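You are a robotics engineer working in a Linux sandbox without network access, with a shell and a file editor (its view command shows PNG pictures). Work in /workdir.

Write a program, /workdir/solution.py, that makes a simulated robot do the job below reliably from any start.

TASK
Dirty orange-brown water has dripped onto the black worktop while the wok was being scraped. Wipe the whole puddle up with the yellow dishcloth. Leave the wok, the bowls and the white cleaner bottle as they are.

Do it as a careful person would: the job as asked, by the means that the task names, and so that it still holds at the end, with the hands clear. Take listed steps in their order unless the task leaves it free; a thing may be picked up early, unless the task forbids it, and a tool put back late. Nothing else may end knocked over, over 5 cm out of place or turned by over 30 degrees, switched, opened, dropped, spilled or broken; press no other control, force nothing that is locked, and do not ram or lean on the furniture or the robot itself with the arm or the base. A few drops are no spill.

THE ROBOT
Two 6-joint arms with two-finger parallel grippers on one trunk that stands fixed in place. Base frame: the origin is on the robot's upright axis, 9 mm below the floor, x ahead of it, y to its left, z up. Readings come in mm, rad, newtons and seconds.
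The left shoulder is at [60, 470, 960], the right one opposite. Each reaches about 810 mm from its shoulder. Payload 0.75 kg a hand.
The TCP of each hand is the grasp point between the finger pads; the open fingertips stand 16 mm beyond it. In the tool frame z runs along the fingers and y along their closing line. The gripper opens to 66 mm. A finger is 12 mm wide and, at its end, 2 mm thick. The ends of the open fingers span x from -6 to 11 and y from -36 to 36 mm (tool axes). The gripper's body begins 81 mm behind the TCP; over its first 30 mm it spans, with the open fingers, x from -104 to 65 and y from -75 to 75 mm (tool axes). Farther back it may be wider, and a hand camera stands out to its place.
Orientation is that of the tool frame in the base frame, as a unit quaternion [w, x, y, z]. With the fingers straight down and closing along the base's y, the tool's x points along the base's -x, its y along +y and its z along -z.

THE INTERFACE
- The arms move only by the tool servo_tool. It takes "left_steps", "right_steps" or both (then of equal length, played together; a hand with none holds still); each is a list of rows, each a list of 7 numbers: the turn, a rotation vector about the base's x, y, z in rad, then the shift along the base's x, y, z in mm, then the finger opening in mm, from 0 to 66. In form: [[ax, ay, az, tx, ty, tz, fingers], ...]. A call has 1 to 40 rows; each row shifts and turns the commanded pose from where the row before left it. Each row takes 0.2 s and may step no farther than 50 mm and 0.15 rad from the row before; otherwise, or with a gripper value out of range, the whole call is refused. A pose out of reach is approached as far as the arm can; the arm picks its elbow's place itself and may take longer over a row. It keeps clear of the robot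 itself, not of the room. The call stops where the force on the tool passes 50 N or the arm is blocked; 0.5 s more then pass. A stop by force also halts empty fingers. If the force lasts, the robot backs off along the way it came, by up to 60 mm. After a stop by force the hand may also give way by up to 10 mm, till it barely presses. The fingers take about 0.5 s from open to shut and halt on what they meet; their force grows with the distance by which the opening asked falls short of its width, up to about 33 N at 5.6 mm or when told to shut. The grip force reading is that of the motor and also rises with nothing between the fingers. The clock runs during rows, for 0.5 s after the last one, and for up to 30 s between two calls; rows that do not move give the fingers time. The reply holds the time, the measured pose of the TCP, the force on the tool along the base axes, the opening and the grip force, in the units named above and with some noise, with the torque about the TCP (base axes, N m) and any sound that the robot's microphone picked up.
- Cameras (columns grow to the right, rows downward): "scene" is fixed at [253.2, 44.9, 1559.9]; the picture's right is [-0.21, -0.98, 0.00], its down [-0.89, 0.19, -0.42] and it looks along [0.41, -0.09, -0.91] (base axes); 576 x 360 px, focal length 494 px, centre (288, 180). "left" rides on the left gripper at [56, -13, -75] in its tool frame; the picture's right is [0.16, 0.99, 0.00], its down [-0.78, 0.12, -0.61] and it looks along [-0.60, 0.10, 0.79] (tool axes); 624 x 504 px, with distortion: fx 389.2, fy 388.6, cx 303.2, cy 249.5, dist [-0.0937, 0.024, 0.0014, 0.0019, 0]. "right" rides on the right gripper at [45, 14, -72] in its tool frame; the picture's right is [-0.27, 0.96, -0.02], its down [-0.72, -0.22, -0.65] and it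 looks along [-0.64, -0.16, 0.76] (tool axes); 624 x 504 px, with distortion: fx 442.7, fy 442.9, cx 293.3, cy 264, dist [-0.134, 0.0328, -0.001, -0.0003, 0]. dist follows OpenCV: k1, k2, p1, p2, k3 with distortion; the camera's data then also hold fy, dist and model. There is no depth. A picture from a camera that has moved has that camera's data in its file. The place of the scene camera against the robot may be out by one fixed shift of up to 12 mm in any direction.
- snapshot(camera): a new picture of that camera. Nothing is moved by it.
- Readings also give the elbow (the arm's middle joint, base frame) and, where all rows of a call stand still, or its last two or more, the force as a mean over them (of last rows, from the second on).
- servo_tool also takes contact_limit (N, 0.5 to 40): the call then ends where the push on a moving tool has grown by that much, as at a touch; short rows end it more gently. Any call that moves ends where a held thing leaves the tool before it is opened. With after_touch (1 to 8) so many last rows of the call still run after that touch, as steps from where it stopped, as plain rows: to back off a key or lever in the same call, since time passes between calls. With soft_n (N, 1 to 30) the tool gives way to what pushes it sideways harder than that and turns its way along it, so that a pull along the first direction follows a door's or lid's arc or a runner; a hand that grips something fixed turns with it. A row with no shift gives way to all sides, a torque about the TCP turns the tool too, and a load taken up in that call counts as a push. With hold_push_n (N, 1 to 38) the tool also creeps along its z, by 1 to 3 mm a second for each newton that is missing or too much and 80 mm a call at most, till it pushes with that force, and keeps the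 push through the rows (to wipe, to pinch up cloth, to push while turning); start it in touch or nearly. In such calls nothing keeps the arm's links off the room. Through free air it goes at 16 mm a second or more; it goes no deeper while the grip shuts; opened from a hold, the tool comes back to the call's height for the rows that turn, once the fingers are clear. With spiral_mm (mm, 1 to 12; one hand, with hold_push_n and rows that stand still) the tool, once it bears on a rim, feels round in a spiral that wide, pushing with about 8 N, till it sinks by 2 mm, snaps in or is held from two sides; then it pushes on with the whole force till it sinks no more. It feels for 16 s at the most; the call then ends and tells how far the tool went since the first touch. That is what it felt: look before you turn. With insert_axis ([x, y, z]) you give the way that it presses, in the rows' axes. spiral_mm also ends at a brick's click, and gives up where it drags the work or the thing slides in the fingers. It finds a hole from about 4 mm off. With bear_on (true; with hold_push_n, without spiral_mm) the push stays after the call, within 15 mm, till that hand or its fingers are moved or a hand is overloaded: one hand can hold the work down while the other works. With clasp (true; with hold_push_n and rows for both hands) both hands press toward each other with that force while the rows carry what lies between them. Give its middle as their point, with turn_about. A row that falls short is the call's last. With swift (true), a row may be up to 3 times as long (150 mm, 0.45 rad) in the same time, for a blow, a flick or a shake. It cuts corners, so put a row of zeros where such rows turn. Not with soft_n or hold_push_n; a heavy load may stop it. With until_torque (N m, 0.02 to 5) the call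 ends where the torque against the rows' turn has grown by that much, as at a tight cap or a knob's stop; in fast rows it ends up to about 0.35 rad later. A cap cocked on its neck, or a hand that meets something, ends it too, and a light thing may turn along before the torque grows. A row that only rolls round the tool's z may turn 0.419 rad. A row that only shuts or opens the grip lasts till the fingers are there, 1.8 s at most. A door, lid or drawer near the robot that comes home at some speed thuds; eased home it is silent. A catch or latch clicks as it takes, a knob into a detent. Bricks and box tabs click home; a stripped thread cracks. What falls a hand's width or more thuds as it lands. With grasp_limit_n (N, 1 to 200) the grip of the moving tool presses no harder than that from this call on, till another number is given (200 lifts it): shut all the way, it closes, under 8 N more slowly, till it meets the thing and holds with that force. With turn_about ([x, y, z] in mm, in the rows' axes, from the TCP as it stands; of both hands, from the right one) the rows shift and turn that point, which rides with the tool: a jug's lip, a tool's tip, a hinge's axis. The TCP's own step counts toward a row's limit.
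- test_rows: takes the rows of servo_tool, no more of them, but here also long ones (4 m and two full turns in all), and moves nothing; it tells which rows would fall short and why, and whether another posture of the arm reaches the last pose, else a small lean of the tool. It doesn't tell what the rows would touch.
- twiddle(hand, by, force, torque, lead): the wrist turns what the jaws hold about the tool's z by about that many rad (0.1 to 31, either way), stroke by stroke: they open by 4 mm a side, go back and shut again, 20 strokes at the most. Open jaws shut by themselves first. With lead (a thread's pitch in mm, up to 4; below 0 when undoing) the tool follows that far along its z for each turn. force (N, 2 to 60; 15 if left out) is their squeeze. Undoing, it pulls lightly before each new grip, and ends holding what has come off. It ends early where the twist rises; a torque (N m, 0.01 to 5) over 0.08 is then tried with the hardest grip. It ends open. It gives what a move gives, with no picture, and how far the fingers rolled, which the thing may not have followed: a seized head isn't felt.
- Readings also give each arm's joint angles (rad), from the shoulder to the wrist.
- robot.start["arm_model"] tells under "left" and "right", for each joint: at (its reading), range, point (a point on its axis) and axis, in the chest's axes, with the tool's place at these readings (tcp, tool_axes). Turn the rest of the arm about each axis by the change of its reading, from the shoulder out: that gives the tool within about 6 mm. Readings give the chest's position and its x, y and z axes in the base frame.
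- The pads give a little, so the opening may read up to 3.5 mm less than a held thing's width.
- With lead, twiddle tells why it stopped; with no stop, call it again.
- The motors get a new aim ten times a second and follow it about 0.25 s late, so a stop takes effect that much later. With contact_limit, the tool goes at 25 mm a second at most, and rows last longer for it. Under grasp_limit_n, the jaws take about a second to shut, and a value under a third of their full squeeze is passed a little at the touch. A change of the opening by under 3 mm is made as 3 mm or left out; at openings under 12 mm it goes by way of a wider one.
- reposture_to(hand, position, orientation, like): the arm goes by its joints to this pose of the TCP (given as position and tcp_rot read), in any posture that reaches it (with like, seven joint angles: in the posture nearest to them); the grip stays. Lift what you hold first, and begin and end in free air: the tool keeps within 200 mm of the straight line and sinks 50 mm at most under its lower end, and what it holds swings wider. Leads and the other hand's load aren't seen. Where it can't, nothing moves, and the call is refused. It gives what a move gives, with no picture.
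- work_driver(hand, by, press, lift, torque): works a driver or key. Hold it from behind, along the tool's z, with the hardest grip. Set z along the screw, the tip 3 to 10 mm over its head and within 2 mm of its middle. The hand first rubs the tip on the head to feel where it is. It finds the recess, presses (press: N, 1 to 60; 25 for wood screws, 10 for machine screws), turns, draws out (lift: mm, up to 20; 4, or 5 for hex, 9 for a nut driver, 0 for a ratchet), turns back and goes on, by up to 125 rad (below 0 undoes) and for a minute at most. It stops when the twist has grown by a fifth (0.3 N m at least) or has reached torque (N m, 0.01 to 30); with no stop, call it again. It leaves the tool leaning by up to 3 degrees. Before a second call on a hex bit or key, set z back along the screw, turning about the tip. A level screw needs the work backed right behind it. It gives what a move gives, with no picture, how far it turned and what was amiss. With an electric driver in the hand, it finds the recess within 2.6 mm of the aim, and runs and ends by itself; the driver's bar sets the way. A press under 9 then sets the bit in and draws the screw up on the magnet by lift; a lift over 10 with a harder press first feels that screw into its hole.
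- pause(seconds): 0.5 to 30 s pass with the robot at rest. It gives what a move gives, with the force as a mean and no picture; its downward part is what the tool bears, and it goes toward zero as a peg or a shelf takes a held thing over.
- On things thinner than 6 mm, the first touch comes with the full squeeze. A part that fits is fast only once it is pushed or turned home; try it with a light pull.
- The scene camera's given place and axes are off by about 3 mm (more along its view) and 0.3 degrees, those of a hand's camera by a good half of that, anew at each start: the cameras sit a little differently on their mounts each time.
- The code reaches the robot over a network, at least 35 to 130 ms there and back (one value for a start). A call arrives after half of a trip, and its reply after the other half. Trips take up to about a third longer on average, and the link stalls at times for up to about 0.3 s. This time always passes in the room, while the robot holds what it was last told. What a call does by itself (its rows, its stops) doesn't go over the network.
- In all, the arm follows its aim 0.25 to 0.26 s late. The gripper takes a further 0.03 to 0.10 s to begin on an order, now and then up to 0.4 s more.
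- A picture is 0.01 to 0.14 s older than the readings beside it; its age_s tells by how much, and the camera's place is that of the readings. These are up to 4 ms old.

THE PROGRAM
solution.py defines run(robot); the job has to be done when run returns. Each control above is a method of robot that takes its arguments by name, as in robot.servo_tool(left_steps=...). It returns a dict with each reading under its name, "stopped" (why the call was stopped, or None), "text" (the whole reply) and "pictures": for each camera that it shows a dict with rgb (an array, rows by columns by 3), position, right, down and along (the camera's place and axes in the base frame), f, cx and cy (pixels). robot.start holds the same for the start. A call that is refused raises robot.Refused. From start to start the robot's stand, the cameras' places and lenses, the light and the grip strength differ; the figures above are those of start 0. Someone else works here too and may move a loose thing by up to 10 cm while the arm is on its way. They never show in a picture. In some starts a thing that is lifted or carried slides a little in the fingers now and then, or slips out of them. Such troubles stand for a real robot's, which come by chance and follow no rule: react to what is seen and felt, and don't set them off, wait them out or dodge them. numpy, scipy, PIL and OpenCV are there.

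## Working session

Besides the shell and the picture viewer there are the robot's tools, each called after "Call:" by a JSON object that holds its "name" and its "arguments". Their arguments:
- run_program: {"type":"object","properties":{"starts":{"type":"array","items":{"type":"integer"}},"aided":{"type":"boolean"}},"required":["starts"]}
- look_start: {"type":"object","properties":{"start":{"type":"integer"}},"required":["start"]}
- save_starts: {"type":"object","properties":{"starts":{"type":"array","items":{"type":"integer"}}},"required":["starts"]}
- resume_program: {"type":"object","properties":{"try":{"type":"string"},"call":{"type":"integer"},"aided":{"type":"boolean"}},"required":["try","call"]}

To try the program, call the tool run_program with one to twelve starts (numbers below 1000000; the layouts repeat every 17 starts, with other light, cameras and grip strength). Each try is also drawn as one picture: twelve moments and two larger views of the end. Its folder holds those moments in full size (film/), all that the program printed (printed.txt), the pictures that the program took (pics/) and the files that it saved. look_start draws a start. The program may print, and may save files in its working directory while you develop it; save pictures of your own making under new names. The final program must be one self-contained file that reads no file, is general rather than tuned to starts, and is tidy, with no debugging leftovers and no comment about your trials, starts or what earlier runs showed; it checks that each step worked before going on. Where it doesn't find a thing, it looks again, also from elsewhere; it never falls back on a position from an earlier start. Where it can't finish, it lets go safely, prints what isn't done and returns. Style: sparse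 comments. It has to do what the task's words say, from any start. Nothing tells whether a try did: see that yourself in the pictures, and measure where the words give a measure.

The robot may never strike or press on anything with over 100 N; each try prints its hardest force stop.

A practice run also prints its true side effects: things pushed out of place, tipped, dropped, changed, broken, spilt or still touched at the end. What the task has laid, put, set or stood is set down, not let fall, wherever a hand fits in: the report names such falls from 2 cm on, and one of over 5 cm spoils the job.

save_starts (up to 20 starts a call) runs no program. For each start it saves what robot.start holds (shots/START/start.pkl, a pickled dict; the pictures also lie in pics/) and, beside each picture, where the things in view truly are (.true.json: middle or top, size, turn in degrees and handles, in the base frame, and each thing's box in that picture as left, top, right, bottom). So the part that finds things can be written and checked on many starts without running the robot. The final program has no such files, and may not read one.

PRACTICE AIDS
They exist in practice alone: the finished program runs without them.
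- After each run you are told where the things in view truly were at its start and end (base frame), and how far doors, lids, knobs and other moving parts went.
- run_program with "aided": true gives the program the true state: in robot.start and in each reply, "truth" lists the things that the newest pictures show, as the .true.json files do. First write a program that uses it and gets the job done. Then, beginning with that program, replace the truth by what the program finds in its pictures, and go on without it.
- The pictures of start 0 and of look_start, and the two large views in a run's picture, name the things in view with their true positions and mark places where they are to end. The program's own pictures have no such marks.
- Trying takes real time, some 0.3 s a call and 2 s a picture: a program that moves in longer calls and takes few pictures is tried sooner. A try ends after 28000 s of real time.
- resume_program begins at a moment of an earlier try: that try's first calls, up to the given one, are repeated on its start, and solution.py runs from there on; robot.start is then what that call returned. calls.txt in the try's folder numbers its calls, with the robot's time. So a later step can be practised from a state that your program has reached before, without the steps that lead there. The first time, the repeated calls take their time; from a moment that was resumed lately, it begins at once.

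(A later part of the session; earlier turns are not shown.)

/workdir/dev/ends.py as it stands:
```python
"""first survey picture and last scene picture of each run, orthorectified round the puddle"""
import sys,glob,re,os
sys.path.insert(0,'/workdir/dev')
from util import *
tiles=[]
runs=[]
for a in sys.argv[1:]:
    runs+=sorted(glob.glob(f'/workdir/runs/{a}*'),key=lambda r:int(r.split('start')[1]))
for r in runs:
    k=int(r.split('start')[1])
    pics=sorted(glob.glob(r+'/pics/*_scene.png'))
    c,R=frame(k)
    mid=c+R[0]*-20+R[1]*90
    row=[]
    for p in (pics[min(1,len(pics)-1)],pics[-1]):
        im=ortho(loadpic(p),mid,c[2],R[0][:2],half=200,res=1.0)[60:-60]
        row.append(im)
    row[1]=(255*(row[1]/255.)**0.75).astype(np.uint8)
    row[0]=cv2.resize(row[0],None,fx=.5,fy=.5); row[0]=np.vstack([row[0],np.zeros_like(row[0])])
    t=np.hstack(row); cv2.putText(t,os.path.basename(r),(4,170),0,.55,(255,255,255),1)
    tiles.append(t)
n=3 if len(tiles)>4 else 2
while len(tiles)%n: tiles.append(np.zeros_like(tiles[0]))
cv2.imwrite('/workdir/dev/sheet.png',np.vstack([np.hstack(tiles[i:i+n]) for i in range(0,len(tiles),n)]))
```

Call:
{"name": "run_program", "arguments": {"starts": [206,216,217,218,219,220,221,226,227,230,243,260]}}

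```text
start 206: the program ran to its end; ended at 85 s after 38 calls; force stops 0; side effects: none; picture: runs/023_start206/film.png
truly, at the start (base frame, mm): yellow dishcloth middle [433.0, -43.0, 765.0], its own corners [[330.0, -56.0, 758.0], [417.0, -135.0, 761.0], [541.0, -44.0, 761.0], [444.0, 51.0, 758.0]], 73% lying open; pot cleaner nozzle cap middle [363.0, 274.0, 934.0], turned -34.0 degrees; rose-pattern rice bowl middle [489.0, 132.0, 851.0], turned 74.0 degrees; rose-pattern rice bowl middle [489.0, 132.0, 834.0], turned -166.0 degrees; pot cleaner bottle middle [363.0, 274.0, 843.0], turned -34.0 degrees; rose-pattern rice bowl middle [489.0, 132.0, 817.0], turned -76.0 degrees; rose-pattern rice bowl middle [489.0, 132.0, 800.0], turned -166.0 degrees; rose-pattern rice bowl middle [489.0, 132.0, 783.0], turned 164.0 degrees; white soup bowl middle [550.0, 294.0, 855.0], turned 7.0 degrees; white soup bowl middle [550.0, 294.0, 838.0], turned 127.0 degrees; plain rice bowl middle [587.0, 50.0, 877.0], turned 34.0 degrees; white soup bowl middle [550.0, 294.0, 821.0], turned -143.0 degrees; plain rice bowl middle [587.0, 50.0, 859.0], turned -116.0 degrees; plain rice bowl middle [587.0, 50.0, 840.0], turned 34.0 degrees; glass bowl middle [624.0, 172.0, 851.0], turned 64.0 degrees; white soup bowl middle [550.0, 294.0, 804.0], turned 127.0 degrees
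truly, at the end (base frame, mm): yellow dishcloth middle [417.0, -8.0, 766.0], its own corners [[327.0, 3.0, 766.0], [425.0, -106.0, 761.0], [521.0, 19.0, 758.0], [379.0, 63.0, 758.0]], 69% lying open; pot cleaner nozzle cap middle [363.0, 274.0, 934.0], turned -34.0 degrees; pot cleaner bottle middle [363.0, 274.0, 843.0], turned -34.0 degrees; white soup bowl middle [550.0, 294.0, 855.0], turned 7.0 degrees; white soup bowl middle [550.0, 294.0, 838.0], turned 127.0 degrees; white soup bowl middle [550.0, 294.0, 821.0], turned -143.0 degrees; white soup bowl middle [550.0, 294.0, 804.0], turned 127.0 degrees; tap spout middle [695.0, -397.0, 1027.0], turned to 0.0 degrees (shut 0.0, open 45.0); white soup bowl middle [550.0, 294.0, 787.0], turned 97.0 degrees; rose-pattern rice bowl middle [489.0, 132.0, 851.0], turned 74.0 degrees
truly, parts that move: tap spout turns from 0 (shut) to 45 (open) degrees: 0 at the start, 0 to 0 on the way, 0 at the end
The puddle is wiped up.

start 216: the program ran to its end; ended at 64 s after 28 calls; force stops 0; side effects: none; picture: runs/023_start216/film.png
truly, at the start (base frame, mm): yellow dishcloth middle [421.0, -114.0, 761.0], its own corners [[316.0, -116.0, 755.0], [394.0, -204.0, 758.0], [528.0, -128.0, 758.0], [443.0, -22.0, 755.0]], 73% lying open; pot cleaner nozzle cap middle [376.0, 196.0, 931.0], turned -55.0 degrees; pot cleaner bottle middle [376.0, 196.0, 840.0], turned -55.0 degrees; rose-pattern rice bowl middle [507.0, 46.0, 848.0], turned 57.0 degrees; rose-pattern rice bowl middle [507.0, 46.0, 831.0], turned 177.0 degrees; rose-pattern rice bowl middle [507.0, 46.0, 814.0], turned -93.0 degrees; rose-pattern rice bowl middle [507.0, 46.0, 797.0], turned 177.0 degrees; rose-pattern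 rice bowl middle [507.0, 46.0, 780.0], turned 147.0 degrees; plain rice bowl middle [584.0, -41.0, 874.0], turned 27.0 degrees; plain rice bowl middle [584.0, -41.0, 856.0], turned -123.0 degrees; white soup bowl middle [573.0, 263.0, 852.0], turned 49.0 degrees; plain rice bowl middle [584.0, -41.0, 837.0], turned 27.0 degrees; white soup bowl middle [573.0, 263.0, 835.0], turned 169.0 degrees; glass bowl middle [635.0, 77.0, 848.0], turned 57.0 degrees; plain rice bowl middle [584.0, -41.0, 819.0], turned 87.0 degrees; white soup bowl middle [573.0, 263.0, 818.0], turned -101.0 degrees
truly, at the end (base frame, mm): yellow dishcloth middle [407.0, -79.0, 763.0], its own corners [[325.0, -85.0, 758.0], [393.0, -116.0, 754.0], [492.0, -27.0, 755.0], [371.0, -18.0, 755.0]], 51% lying open; pot cleaner nozzle cap middle [376.0, 196.0, 931.0], turned -55.0 degrees; pot cleaner bottle middle [376.0, 196.0, 840.0], turned -55.0 degrees; spray bottle trigger middle [475.0, -745.0, 977.0], turned to -0.0 degrees (shut 0.0, open 20.0); tap spout middle [640.0, -496.0, 1024.0], turned to 0.0 degrees (shut 0.0, open 45.0); white soup bowl middle [573.0, 263.0, 852.0], turned 49.0 degrees; white soup bowl middle [573.0, 263.0, 835.0], turned 169.0 degrees; white soup bowl middle [573.0, 263.0, 818.0], turned -101.0 degrees; spray bottle middle [466.0, -781.0, 887.0], turned -104.0 degrees; white soup bowl middle [573.0, 263.0, 801.0], turned 169.0 degrees; white soup bowl middle [573.0, 263.0, 784.0], turned 139.0 degrees
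truly, parts that move: tap spout turns from 0 (shut) to 45 (open) degrees: 0 at the start, 0 to 0 on the way, 0 at the end; spray bottle trigger turns from 0 (shut) to 20 (open) degrees: -0 at the start, -0 to -0 on the way, -0 at the end
The puddle is wiped up.

start 217: the program ran to its end; ended at 62 s after 29 calls; force stops 0; side effects: none; picture: runs/023_start217/film.png
truly, at the start (base frame, mm): yellow dishcloth middle [445.0, -150.0, 758.0], its own corners [[341.0, -148.0, 751.0], [415.0, -239.0, 754.0], [551.0, -169.0, 754.0], [471.0, -59.0, 751.0]], 73% lying open; pot cleaner nozzle cap middle [422.0, 195.0, 927.0], turned -74.0 degrees; rose-pattern rice bowl middle [526.0, 18.0, 844.0], turned 68.0 degrees; pot cleaner bottle middle [422.0, 195.0, 836.0], turned -74.0 degrees; rose-pattern rice bowl middle [526.0, 18.0, 827.0], turned -172.0 degrees; rose-pattern rice bowl middle [526.0, 18.0, 810.0], turned -82.0 degrees; rose-pattern rice bowl middle [526.0, 18.0, 793.0], turned -172.0 degrees; rose-pattern rice bowl middle [526.0, 18.0, 776.0], turned 158.0 degrees; plain rice bowl middle [611.0, -83.0, 871.0], turned 25.0 degrees; plain rice bowl middle [611.0, -83.0, 852.0], turned -125.0 degrees; plain rice bowl middle [611.0, -83.0, 834.0], turned 25.0 degrees; plain rice bowl middle [611.0, -83.0, 815.0], turned 85.0 degrees; black wok middle [504.0, -291.0, 695.0], turned 114.0 degrees; plain rice bowl middle [611.0, -83.0, 797.0], turned 85.0 degrees; plain rice bowl middle [611.0, -83.0, 778.0], turned 55.0 degrees; glass bowl middle [667.0, 32.0, 844.0], turned 55.0 degrees
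truly, at the end (base frame, mm): yellow dishcloth middle [421.0, -117.0, 757.0], its own corners [[358.0, -193.0, 751.0], [426.0, -203.0, 754.0], [516.0, -74.0, 751.0], [385.0, -46.0, 751.0]], 59% lying open; pot cleaner nozzle cap middle [422.0, 195.0, 927.0], turned -74.0 degrees; pot cleaner bottle middle [422.0, 195.0, 836.0], turned -74.0 degrees; spray bottle trigger middle [473.0, -747.0, 974.0], turned to -0.0 degrees (shut 0.0, open 20.0); tap spout middle [649.0, -541.0, 1020.0], turned to 0.0 degrees (shut 0.0, open 45.0); spray bottle middle [453.0, -778.0, 883.0], turned -122.0 degrees
truly, parts that move: tap spout turns from 0 (shut) to 45 (open) degrees: 0 at the start, 0 to 0 on the way, 0 at the end; spray bottle trigger turns from 0 (shut) to 20 (open) degrees: -0 at the start, -0 to -0 on the way, -0 at the end
The puddle is wiped up.

start 218: the program ran to its end; ended at 86 s after 38 calls; force stops 0; side effects: none; picture: runs/023_start218/film.png
truly, at the start (base frame, mm): yellow dishcloth middle [487.0, -32.0, 757.0], its own corners [[383.0, -41.0, 751.0], [467.0, -124.0, 754.0], [595.0, -39.0, 754.0], [503.0, 61.0, 751.0]], 73% lying open; pot cleaner nozzle cap middle [513.0, 271.0, 927.0], turned -105.0 degrees; pot cleaner bottle middle [513.0, 271.0, 836.0], turned -105.0 degrees; rose-pattern rice bowl middle [558.0, 145.0, 844.0], turned 77.0 degrees; rose-pattern rice bowl middle [558.0, 145.0, 827.0], turned -163.0 degrees; rose-pattern rice bowl middle [558.0, 145.0, 810.0], turned -73.0 degrees; rose-pattern rice bowl middle [558.0, 145.0, 793.0], turned -163.0 degrees; rose-pattern rice bowl middle [558.0, 145.0, 776.0], turned 167.0 degrees; plain rice bowl middle [645.0, 53.0, 870.0], turned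 31.0 degrees; plain rice bowl middle [645.0, 53.0, 852.0], turned -119.0 degrees; plain rice bowl middle [645.0, 53.0, 833.0], turned 31.0 degrees; plain rice bowl middle [645.0, 53.0, 815.0], turned 91.0 degrees; glass bowl middle [688.0, 174.0, 844.0], turned 61.0 degrees; white soup bowl middle [631.0, 361.0, 848.0], turned 101.0 degrees; plain rice bowl middle [645.0, 53.0, 796.0], turned 91.0 degrees; glass bowl middle [688.0, 174.0, 827.0], turned -179.0 degrees
truly, at the end (base frame, mm): yellow dishcloth middle [467.0, 0.0, 759.0], its own corners [[385.0, -13.0, 751.0], [445.0, -33.0, 750.0], [563.0, 37.0, 751.0], [418.0, 38.0, 751.0]], 46% lying open; pot cleaner nozzle cap middle [513.0, 271.0, 927.0], turned -105.0 degrees; pot cleaner bottle middle [513.0, 271.0, 836.0], turned -105.0 degrees; white soup bowl middle [631.0, 361.0, 848.0], turned 101.0 degrees; white soup bowl middle [631.0, 361.0, 831.0], turned -139.0 degrees; white soup bowl middle [631.0, 361.0, 814.0], turned -49.0 degrees; white soup bowl middle [631.0, 361.0, 797.0], turned -139.0 degrees
The puddle is wiped up.

start 219: the program ran to its end; ended at 63 s after 29 calls; force stops 0; side effects: none; picture: runs/023_start219/film.png
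truly, at the start (base frame, mm): yellow dishcloth middle [457.0, -136.0, 761.0], its own corners [[353.0, -135.0, 755.0], [428.0, -225.0, 758.0], [564.0, -154.0, 758.0], [482.0, -45.0, 755.0]], 73% lying open; pot cleaner nozzle cap middle [429.0, 176.0, 931.0], turned -137.0 degrees; pot cleaner bottle middle [429.0, 176.0, 840.0], turned -137.0 degrees; rose-pattern rice bowl middle [549.0, 21.0, 848.0], turned 55.0 degrees; rose-pattern rice bowl middle [549.0, 21.0, 831.0], turned 175.0 degrees; rose-pattern rice bowl middle [549.0, 21.0, 814.0], turned -95.0 degrees; rose-pattern rice bowl middle [549.0, 21.0, 797.0], turned 175.0 degrees; rose-pattern rice bowl middle [549.0, 21.0, 780.0], turned 145.0 degrees; white soup bowl middle [620.0, 226.0, 852.0], turned 98.0 degrees; white soup bowl middle [620.0, 226.0, 835.0], turned -142.0 degrees; plain rice bowl middle [623.0, -68.0, 874.0], turned 25.0 degrees; white soup bowl middle [620.0, 226.0, 818.0], turned -52.0 degrees; plain rice bowl middle [623.0, -68.0, 856.0], turned -125.0 degrees; white soup bowl middle [620.0, 226.0, 801.0], turned -142.0 degrees; plain rice bowl middle [623.0, -68.0, 837.0], turned 25.0 degrees; white soup bowl middle [620.0, 226.0, 784.0], turned -172.0 degrees
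truly, at the end (base frame, mm): yellow dishcloth middle [450.0, -114.0, 764.0], its own corners [[353.0, -148.0, 755.0], [433.0, -202.0, 759.0], [562.0, -112.0, 755.0], [431.0, -14.0, 755.0]], 75% lying open; pot cleaner nozzle cap middle [429.0, 176.0, 931.0], turned -137.0 degrees; pot cleaner bottle middle [429.0, 176.0, 840.0], turned -137.0 degrees; tap spout middle [665.0, -525.0, 1024.0], turned to 0.0 degrees (shut 0.0, open 45.0); dish soap pump middle [561.0, -786.0, 957.0], slid to -0.0 (shut 0.0, open 13.0); white soup bowl middle [620.0, 226.0, 852.0], turned 98.0 degrees; white soup bowl middle [620.0, 226.0, 835.0], turned -142.0 degrees
truly, parts that move: tap spout turns from 0 (shut) to 45 (open) degrees: 0 at the start, 0 to 0 on the way, 0 at the end; dish soap pump slides from 0 (shut) to 13 (open) mm: -0 at the start, -0 to -0 on the way, -0 at the end
The puddle is wiped up.

start 220: the program ran to its end; ended at 87 s after 38 calls; force stops 0; side effects: none; picture: runs/023_start220/film.png
truly, at the start (base frame, mm): yellow dishcloth middle [486.0, -39.0, 766.0], its own corners [[382.0, -46.0, 759.0], [463.0, -130.0, 762.0], [593.0, -48.0, 762.0], [503.0, 54.0, 759.0]], 73% lying open; pot cleaner nozzle cap middle [440.0, 327.0, 935.0], turned -111.0 degrees; rose-pattern rice bowl middle [553.0, 122.0, 852.0], turned 64.0 degrees; pot cleaner bottle middle [440.0, 327.0, 844.0], turned -111.0 degrees; rose-pattern rice bowl middle [553.0, 122.0, 835.0], turned -176.0 degrees; rose-pattern rice bowl middle [553.0, 122.0, 818.0], turned -86.0 degrees; rose-pattern rice bowl middle [553.0, 122.0, 801.0], turned -176.0 degrees; rose-pattern rice bowl middle [553.0, 122.0, 784.0], turned 154.0 degrees; plain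 rice bowl middle [645.0, 43.0, 879.0], turned 30.0 degrees; plain rice bowl middle [645.0, 43.0, 860.0], turned -120.0 degrees; plain rice bowl middle [645.0, 43.0, 842.0], turned 30.0 degrees; plain rice bowl middle [645.0, 43.0, 823.0], turned 90.0 degrees; plain rice bowl middle [645.0, 43.0, 805.0], turned 90.0 degrees; glass bowl middle [690.0, 163.0, 852.0], turned 60.0 degrees; plain rice bowl middle [645.0, 43.0, 786.0], turned 60.0 degrees; black wok middle [557.0, -174.0, 703.0], turned 119.0 degrees
truly, at the end (base frame, mm): yellow dishcloth middle [489.0, -4.0, 766.0], its own corners [[392.0, -22.0, 759.0], [490.0, -95.0, 762.0], [597.0, 19.0, 759.0], [452.0, 83.0, 759.0]], 73% lying open; pot cleaner nozzle cap middle [440.0, 327.0, 935.0], turned -111.0 degrees; pot cleaner bottle middle [440.0, 327.0, 844.0], turned -111.0 degrees; spray bottle trigger middle [436.0, -640.0, 982.0], turned to -0.0 degrees (shut 0.0, open 20.0); white soup bowl middle [636.0, 347.0, 856.0], turned 7.0 degrees; white soup bowl middle [636.0, 347.0, 839.0], turned 127.0 degrees; white soup bowl middle [636.0, 347.0, 822.0], turned -143.0 degrees
truly, parts that move: spray bottle trigger turns from 0 (shut) to 20 (open) degrees: -0 at the start, -0 to -0 on the way, -0 at the end
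The puddle is wiped up.

start 221: the program ran to its end; ended at 111 s after 51 calls; force stops 0; side effects: none; picture: runs/023_start221/film.png
truly, at the start (base frame, mm): yellow dishcloth middle [634.0, -82.0, 769.0], its own corners [[530.0, -76.0, 762.0], [600.0, -170.0, 765.0], [739.0, -104.0, 765.0], [662.0, 8.0, 762.0]], 73% lying open; pot cleaner nozzle cap middle [667.0, 281.0, 938.0], turned -134.0 degrees; pot cleaner bottle middle [667.0, 281.0, 847.0], turned -134.0 degrees; rose-pattern rice bowl middle [732.0, 72.0, 855.0], turned 53.0 degrees; rose-pattern rice bowl middle [732.0, 72.0, 838.0], turned 173.0 degrees; rose-pattern rice bowl middle [732.0, 72.0, 821.0], turned -97.0 degrees; rose-pattern rice bowl middle [732.0, 72.0, 804.0], turned 173.0 degrees; rose-pattern rice bowl middle [732.0, 72.0, 787.0], turned 143.0 degrees
truly, at the end (base frame, mm): yellow dishcloth middle [607.0, -77.0, 770.0], its own corners [[603.0, -160.0, 765.0], [637.0, -143.0, 771.0], [635.0, 4.0, 774.0], [625.0, -5.0, 762.0]], 43% lying open; pot cleaner nozzle cap middle [667.0, 281.0, 938.0], turned -134.0 degrees
The puddle is wiped up.

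start 226: the program ran to its end; ended at 122 s after 51 calls; force stops 0; side effects: none; picture: runs/023_start226/film.png
truly, at the start (base frame, mm): yellow dishcloth middle [533.0, -787.0, 768.0], its own corners [[461.0, -712.0, 761.0], [449.0, -828.0, 764.0], [595.0, -875.0, 765.0], [616.0, -741.0, 761.0]], 73% lying open
truly, at the end (base frame, mm): yellow dishcloth middle [534.0, -745.0, 770.0], its own corners [[453.0, -736.0, 766.0], [511.0, -771.0, 764.0], [630.0, -732.0, 762.0], [557.0, -751.0, 761.0]], 43% lying open
The puddle is wiped up.

start 227: the program ran to its end; ended at 65 s after 29 calls; force stops 0; side effects: none; picture: runs/023_start227/film.png
truly, at the start (base frame, mm): yellow dishcloth middle [410.0, -130.0, 762.0], its own corners [[306.0, -133.0, 755.0], [384.0, -220.0, 758.0], [517.0, -142.0, 758.0], [430.0, -37.0, 755.0]], 73% lying open; pot cleaner nozzle cap middle [363.0, 231.0, 931.0], turned -143.0 degrees; rose-pattern rice bowl middle [485.0, 27.0, 848.0], turned 48.0 degrees; rose-pattern rice bowl middle [485.0, 27.0, 831.0], turned 168.0 degrees; pot cleaner bottle middle [363.0, 231.0, 840.0], turned -143.0 degrees; rose-pattern rice bowl middle [485.0, 27.0, 814.0], turned -102.0 degrees; rose-pattern rice bowl middle [485.0, 27.0, 797.0], turned 168.0 degrees; rose-pattern rice bowl middle [485.0, 27.0, 780.0], turned 138.0 degrees; plain rice bowl middle [572.0, -53.0, 875.0], turned 28.0 degrees; plain rice bowl middle [572.0, -53.0, 856.0], turned -122.0 degrees; plain rice bowl middle [572.0, -53.0, 838.0], turned 28.0 degrees; plain rice bowl middle [572.0, -53.0, 819.0], turned 88.0 degrees; glass bowl middle [621.0, 65.0, 848.0], turned 58.0 degrees; white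 soup bowl middle [564.0, 249.0, 852.0], turned 80.0 degrees; glass bowl middle [621.0, 65.0, 831.0], turned 178.0 degrees; plain rice bowl middle [572.0, -53.0, 801.0], turned 88.0 degrees
truly, at the end (base frame, mm): yellow dishcloth middle [399.0, -111.0, 765.0], its own corners [[304.0, -124.0, 755.0], [381.0, -200.0, 760.0], [507.0, -105.0, 756.0], [382.0, -18.0, 755.0]], 69% lying open; pot cleaner nozzle cap middle [363.0, 231.0, 931.0], turned -143.0 degrees; pot cleaner bottle middle [363.0, 231.0, 840.0], turned -143.0 degrees; tap spout middle [636.0, -508.0, 1024.0], turned to 0.0 degrees (shut 0.0, open 45.0); white soup bowl middle [564.0, 249.0, 852.0], turned 80.0 degrees; white soup bowl middle [564.0, 249.0, 835.0], turned -160.0 degrees; white soup bowl middle [564.0, 249.0, 818.0], turned -70.0 degrees; dish soap pump middle [583.0, -736.0, 958.0], slid to -0.0 (shut 0.0, open 13.0); white soup bowl middle [564.0, 249.0, 801.0], turned -160.0 degrees; white soup bowl middle [564.0, 249.0, 784.0], turned 170.0 degrees; spray bottle middle [380.0, -836.0, 887.0], turned -130.0 degrees
truly, parts that move: tap spout turns from 0 (shut) to 45 (open) degrees: 0 at the start, 0 to 0 on the way, 0 at the end; dish soap pump slides from 0 (shut) to 13 (open) mm: -0 at the start, -0 to -0 on the way, -0 at the end
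The puddle is wiped up.

start 230: the program ran to its end; ended at 81 s after 36 calls; force stops 0; side effects: none; picture: runs/023_start230/film.png
truly, at the start (base frame, mm): yellow dishcloth middle [519.0, 423.0, 768.0], its own corners [[446.0, 349.0, 762.0], [563.0, 340.0, 765.0], [605.0, 488.0, 765.0], [470.0, 504.0, 762.0]], 73% lying open; rose-pattern rice bowl middle [451.0, 601.0, 855.0], turned 106.0 degrees; rose-pattern rice bowl middle [451.0, 601.0, 838.0], turned -134.0 degrees; rose-pattern rice bowl middle [451.0, 601.0, 821.0], turned -44.0 degrees; rose-pattern rice bowl middle [451.0, 601.0, 804.0], turned -134.0 degrees; pot cleaner bottle middle [251.0, 618.0, 847.0], turned -13.0 degrees; rose-pattern rice bowl middle [451.0, 601.0, 787.0], turned -164.0 degrees; plain rice bowl middle [583.0, 591.0, 881.0], turned 72.0 degrees; plain rice bowl middle [583.0, 591.0, 863.0], turned -78.0 degrees; plain rice bowl middle [583.0, 591.0, 844.0], turned 72.0 degrees; plain rice bowl middle [583.0, 591.0, 826.0], turned 132.0 degrees; plain rice bowl middle [583.0, 591.0, 807.0], turned 132.0 degrees; plain rice bowl middle [583.0, 591.0, 789.0], turned 102.0 degrees; glass bowl middle [537.0, 710.0, 855.0], turned 102.0 degrees; glass bowl middle [537.0, 710.0, 838.0], turned -138.0 degrees; glass bowl middle [537.0, 710.0, 821.0], turned -48.0 degrees
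truly, at the end (base frame, mm): yellow dishcloth middle [483.0, 428.0, 772.0], its own corners [[445.0, 368.0, 762.0], [481.0, 391.0, 761.0], [523.0, 515.0, 762.0], [421.0, 447.0, 762.0]], 42% lying open; pot cleaner nozzle cap middle [251.0, 618.0, 938.0], turned -13.0 degrees; pot cleaner bottle middle [251.0, 618.0, 847.0], turned -13.0 degrees
truly, parts that move: right pan cupboard door turns from 0 (shut) to 88 (open) degrees: 16.7 at the start, 16.7 to 16.7 on the way, 16.7 at the end
The puddle is wiped up.

start 243: the program ran to its end; ended at 122 s after 52 calls; force stops 0; side effects: none; picture: runs/023_start243/film.png
truly, at the start (base frame, mm): yellow dishcloth middle [533.0, -787.0, 768.0], its own corners [[461.0, -712.0, 761.0], [449.0, -828.0, 764.0], [595.0, -875.0, 765.0], [616.0, -741.0, 761.0]], 73% lying open
truly, at the end (base frame, mm): yellow dishcloth middle [540.0, -749.0, 772.0], its own corners [[463.0, -717.0, 761.0], [537.0, -831.0, 765.0], [633.0, -709.0, 762.0], [562.0, -730.0, 761.0]], 51% lying open
The puddle is wiped up, but the cloth isn't back in its place.

start 260: the program ran to its end; ended at 64 s after 28 calls; force stops 0; side effects: none; picture: runs/023_start260/film.png
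truly, at the start (base frame, mm): yellow dishcloth middle [533.0, -787.0, 768.0], its own corners [[461.0, -712.0, 761.0], [449.0, -828.0, 764.0], [596.0, -875.0, 765.0], [616.0, -740.0, 761.0]], 73% lying open
truly, at the end (base frame, mm): yellow dishcloth middle [547.0, -753.0, 771.0], its own corners [[489.0, -685.0, 767.0], [500.0, -795.0, 765.0], [645.0, -797.0, 762.0], [553.0, -724.0, 761.0]], 43% lying open
The puddle is wiped up.
```

```bash
cd /workdir && cmp dev/master.py solution.py && python3 dev/wok.py 023 && cp dev/sheet.png dev/a.png && (cd dev && python3 speck.py 023 | cut -c1-95; python3 wet.py 023) && python3 dev/ends.py 023
```

```text
023_start206  in: s   4.6 w   4.1 l   1.1 hue 305 | out: s  12.9 w   5.3 l  15.3 hue 327 | sd w
023_start216  in: s -99.0 w   4.5 l -47.1 hue   0 | out: s   8.8 w   4.6 l   8.3 hue 303 | sd w
023_start217  in: s -99.0 w   4.6 l -47.5 hue   0 | out: s  11.2 w   4.2 l  14.2 hue 280 | sd w
023_start218  in: s -99.0 w   4.6 l -47.3 hue   0 | out: s  10.6 w   4.0 l  13.2 hue 278 | sd w
023_start219  in: s   3.2 w   4.2 l  -2.0 hue 260 | out: s  13.7 w   5.6 l  16.3 hue 333 | sd w
023_start220  in: s -99.0 w   6.0 l -53.7 hue   0 | out: s -99.0 w   6.0 l -53.7 hue   0 | sd w
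023_start221  in: s -99.0 w   6.6 l -48.5 hue   0 | out: s   0.7 w   4.2 l  -7.0 hue 222 | sd w
023_start226  in: s -99.0 w   5.3 l -56.4 hue   0 | out: s -99.0 w   5.3 l -56.4 hue   0 | sd w
023_start227  in: s -99.0 w   4.7 l -50.1 hue   0 | out: s  10.5 w   4.3 l  12.6 hue 289 | sd w
023_start230  in: s   8.0 w   4.0 l   8.0 hue 312 | out: s   7.3 w   4.1 l   6.5 hue 333 | sd w
023_start243  in: s   9.4 w   5.2 l   8.3 hue 308 | out: s  12.4 w   4.8 l  15.2 hue 301 | sd w
023_start260  in: s -99.0 w   6.5 l -60.7 hue   0 | out: s   9.8 w   4.1 l  11.4 hue 228 | sd w
12
```

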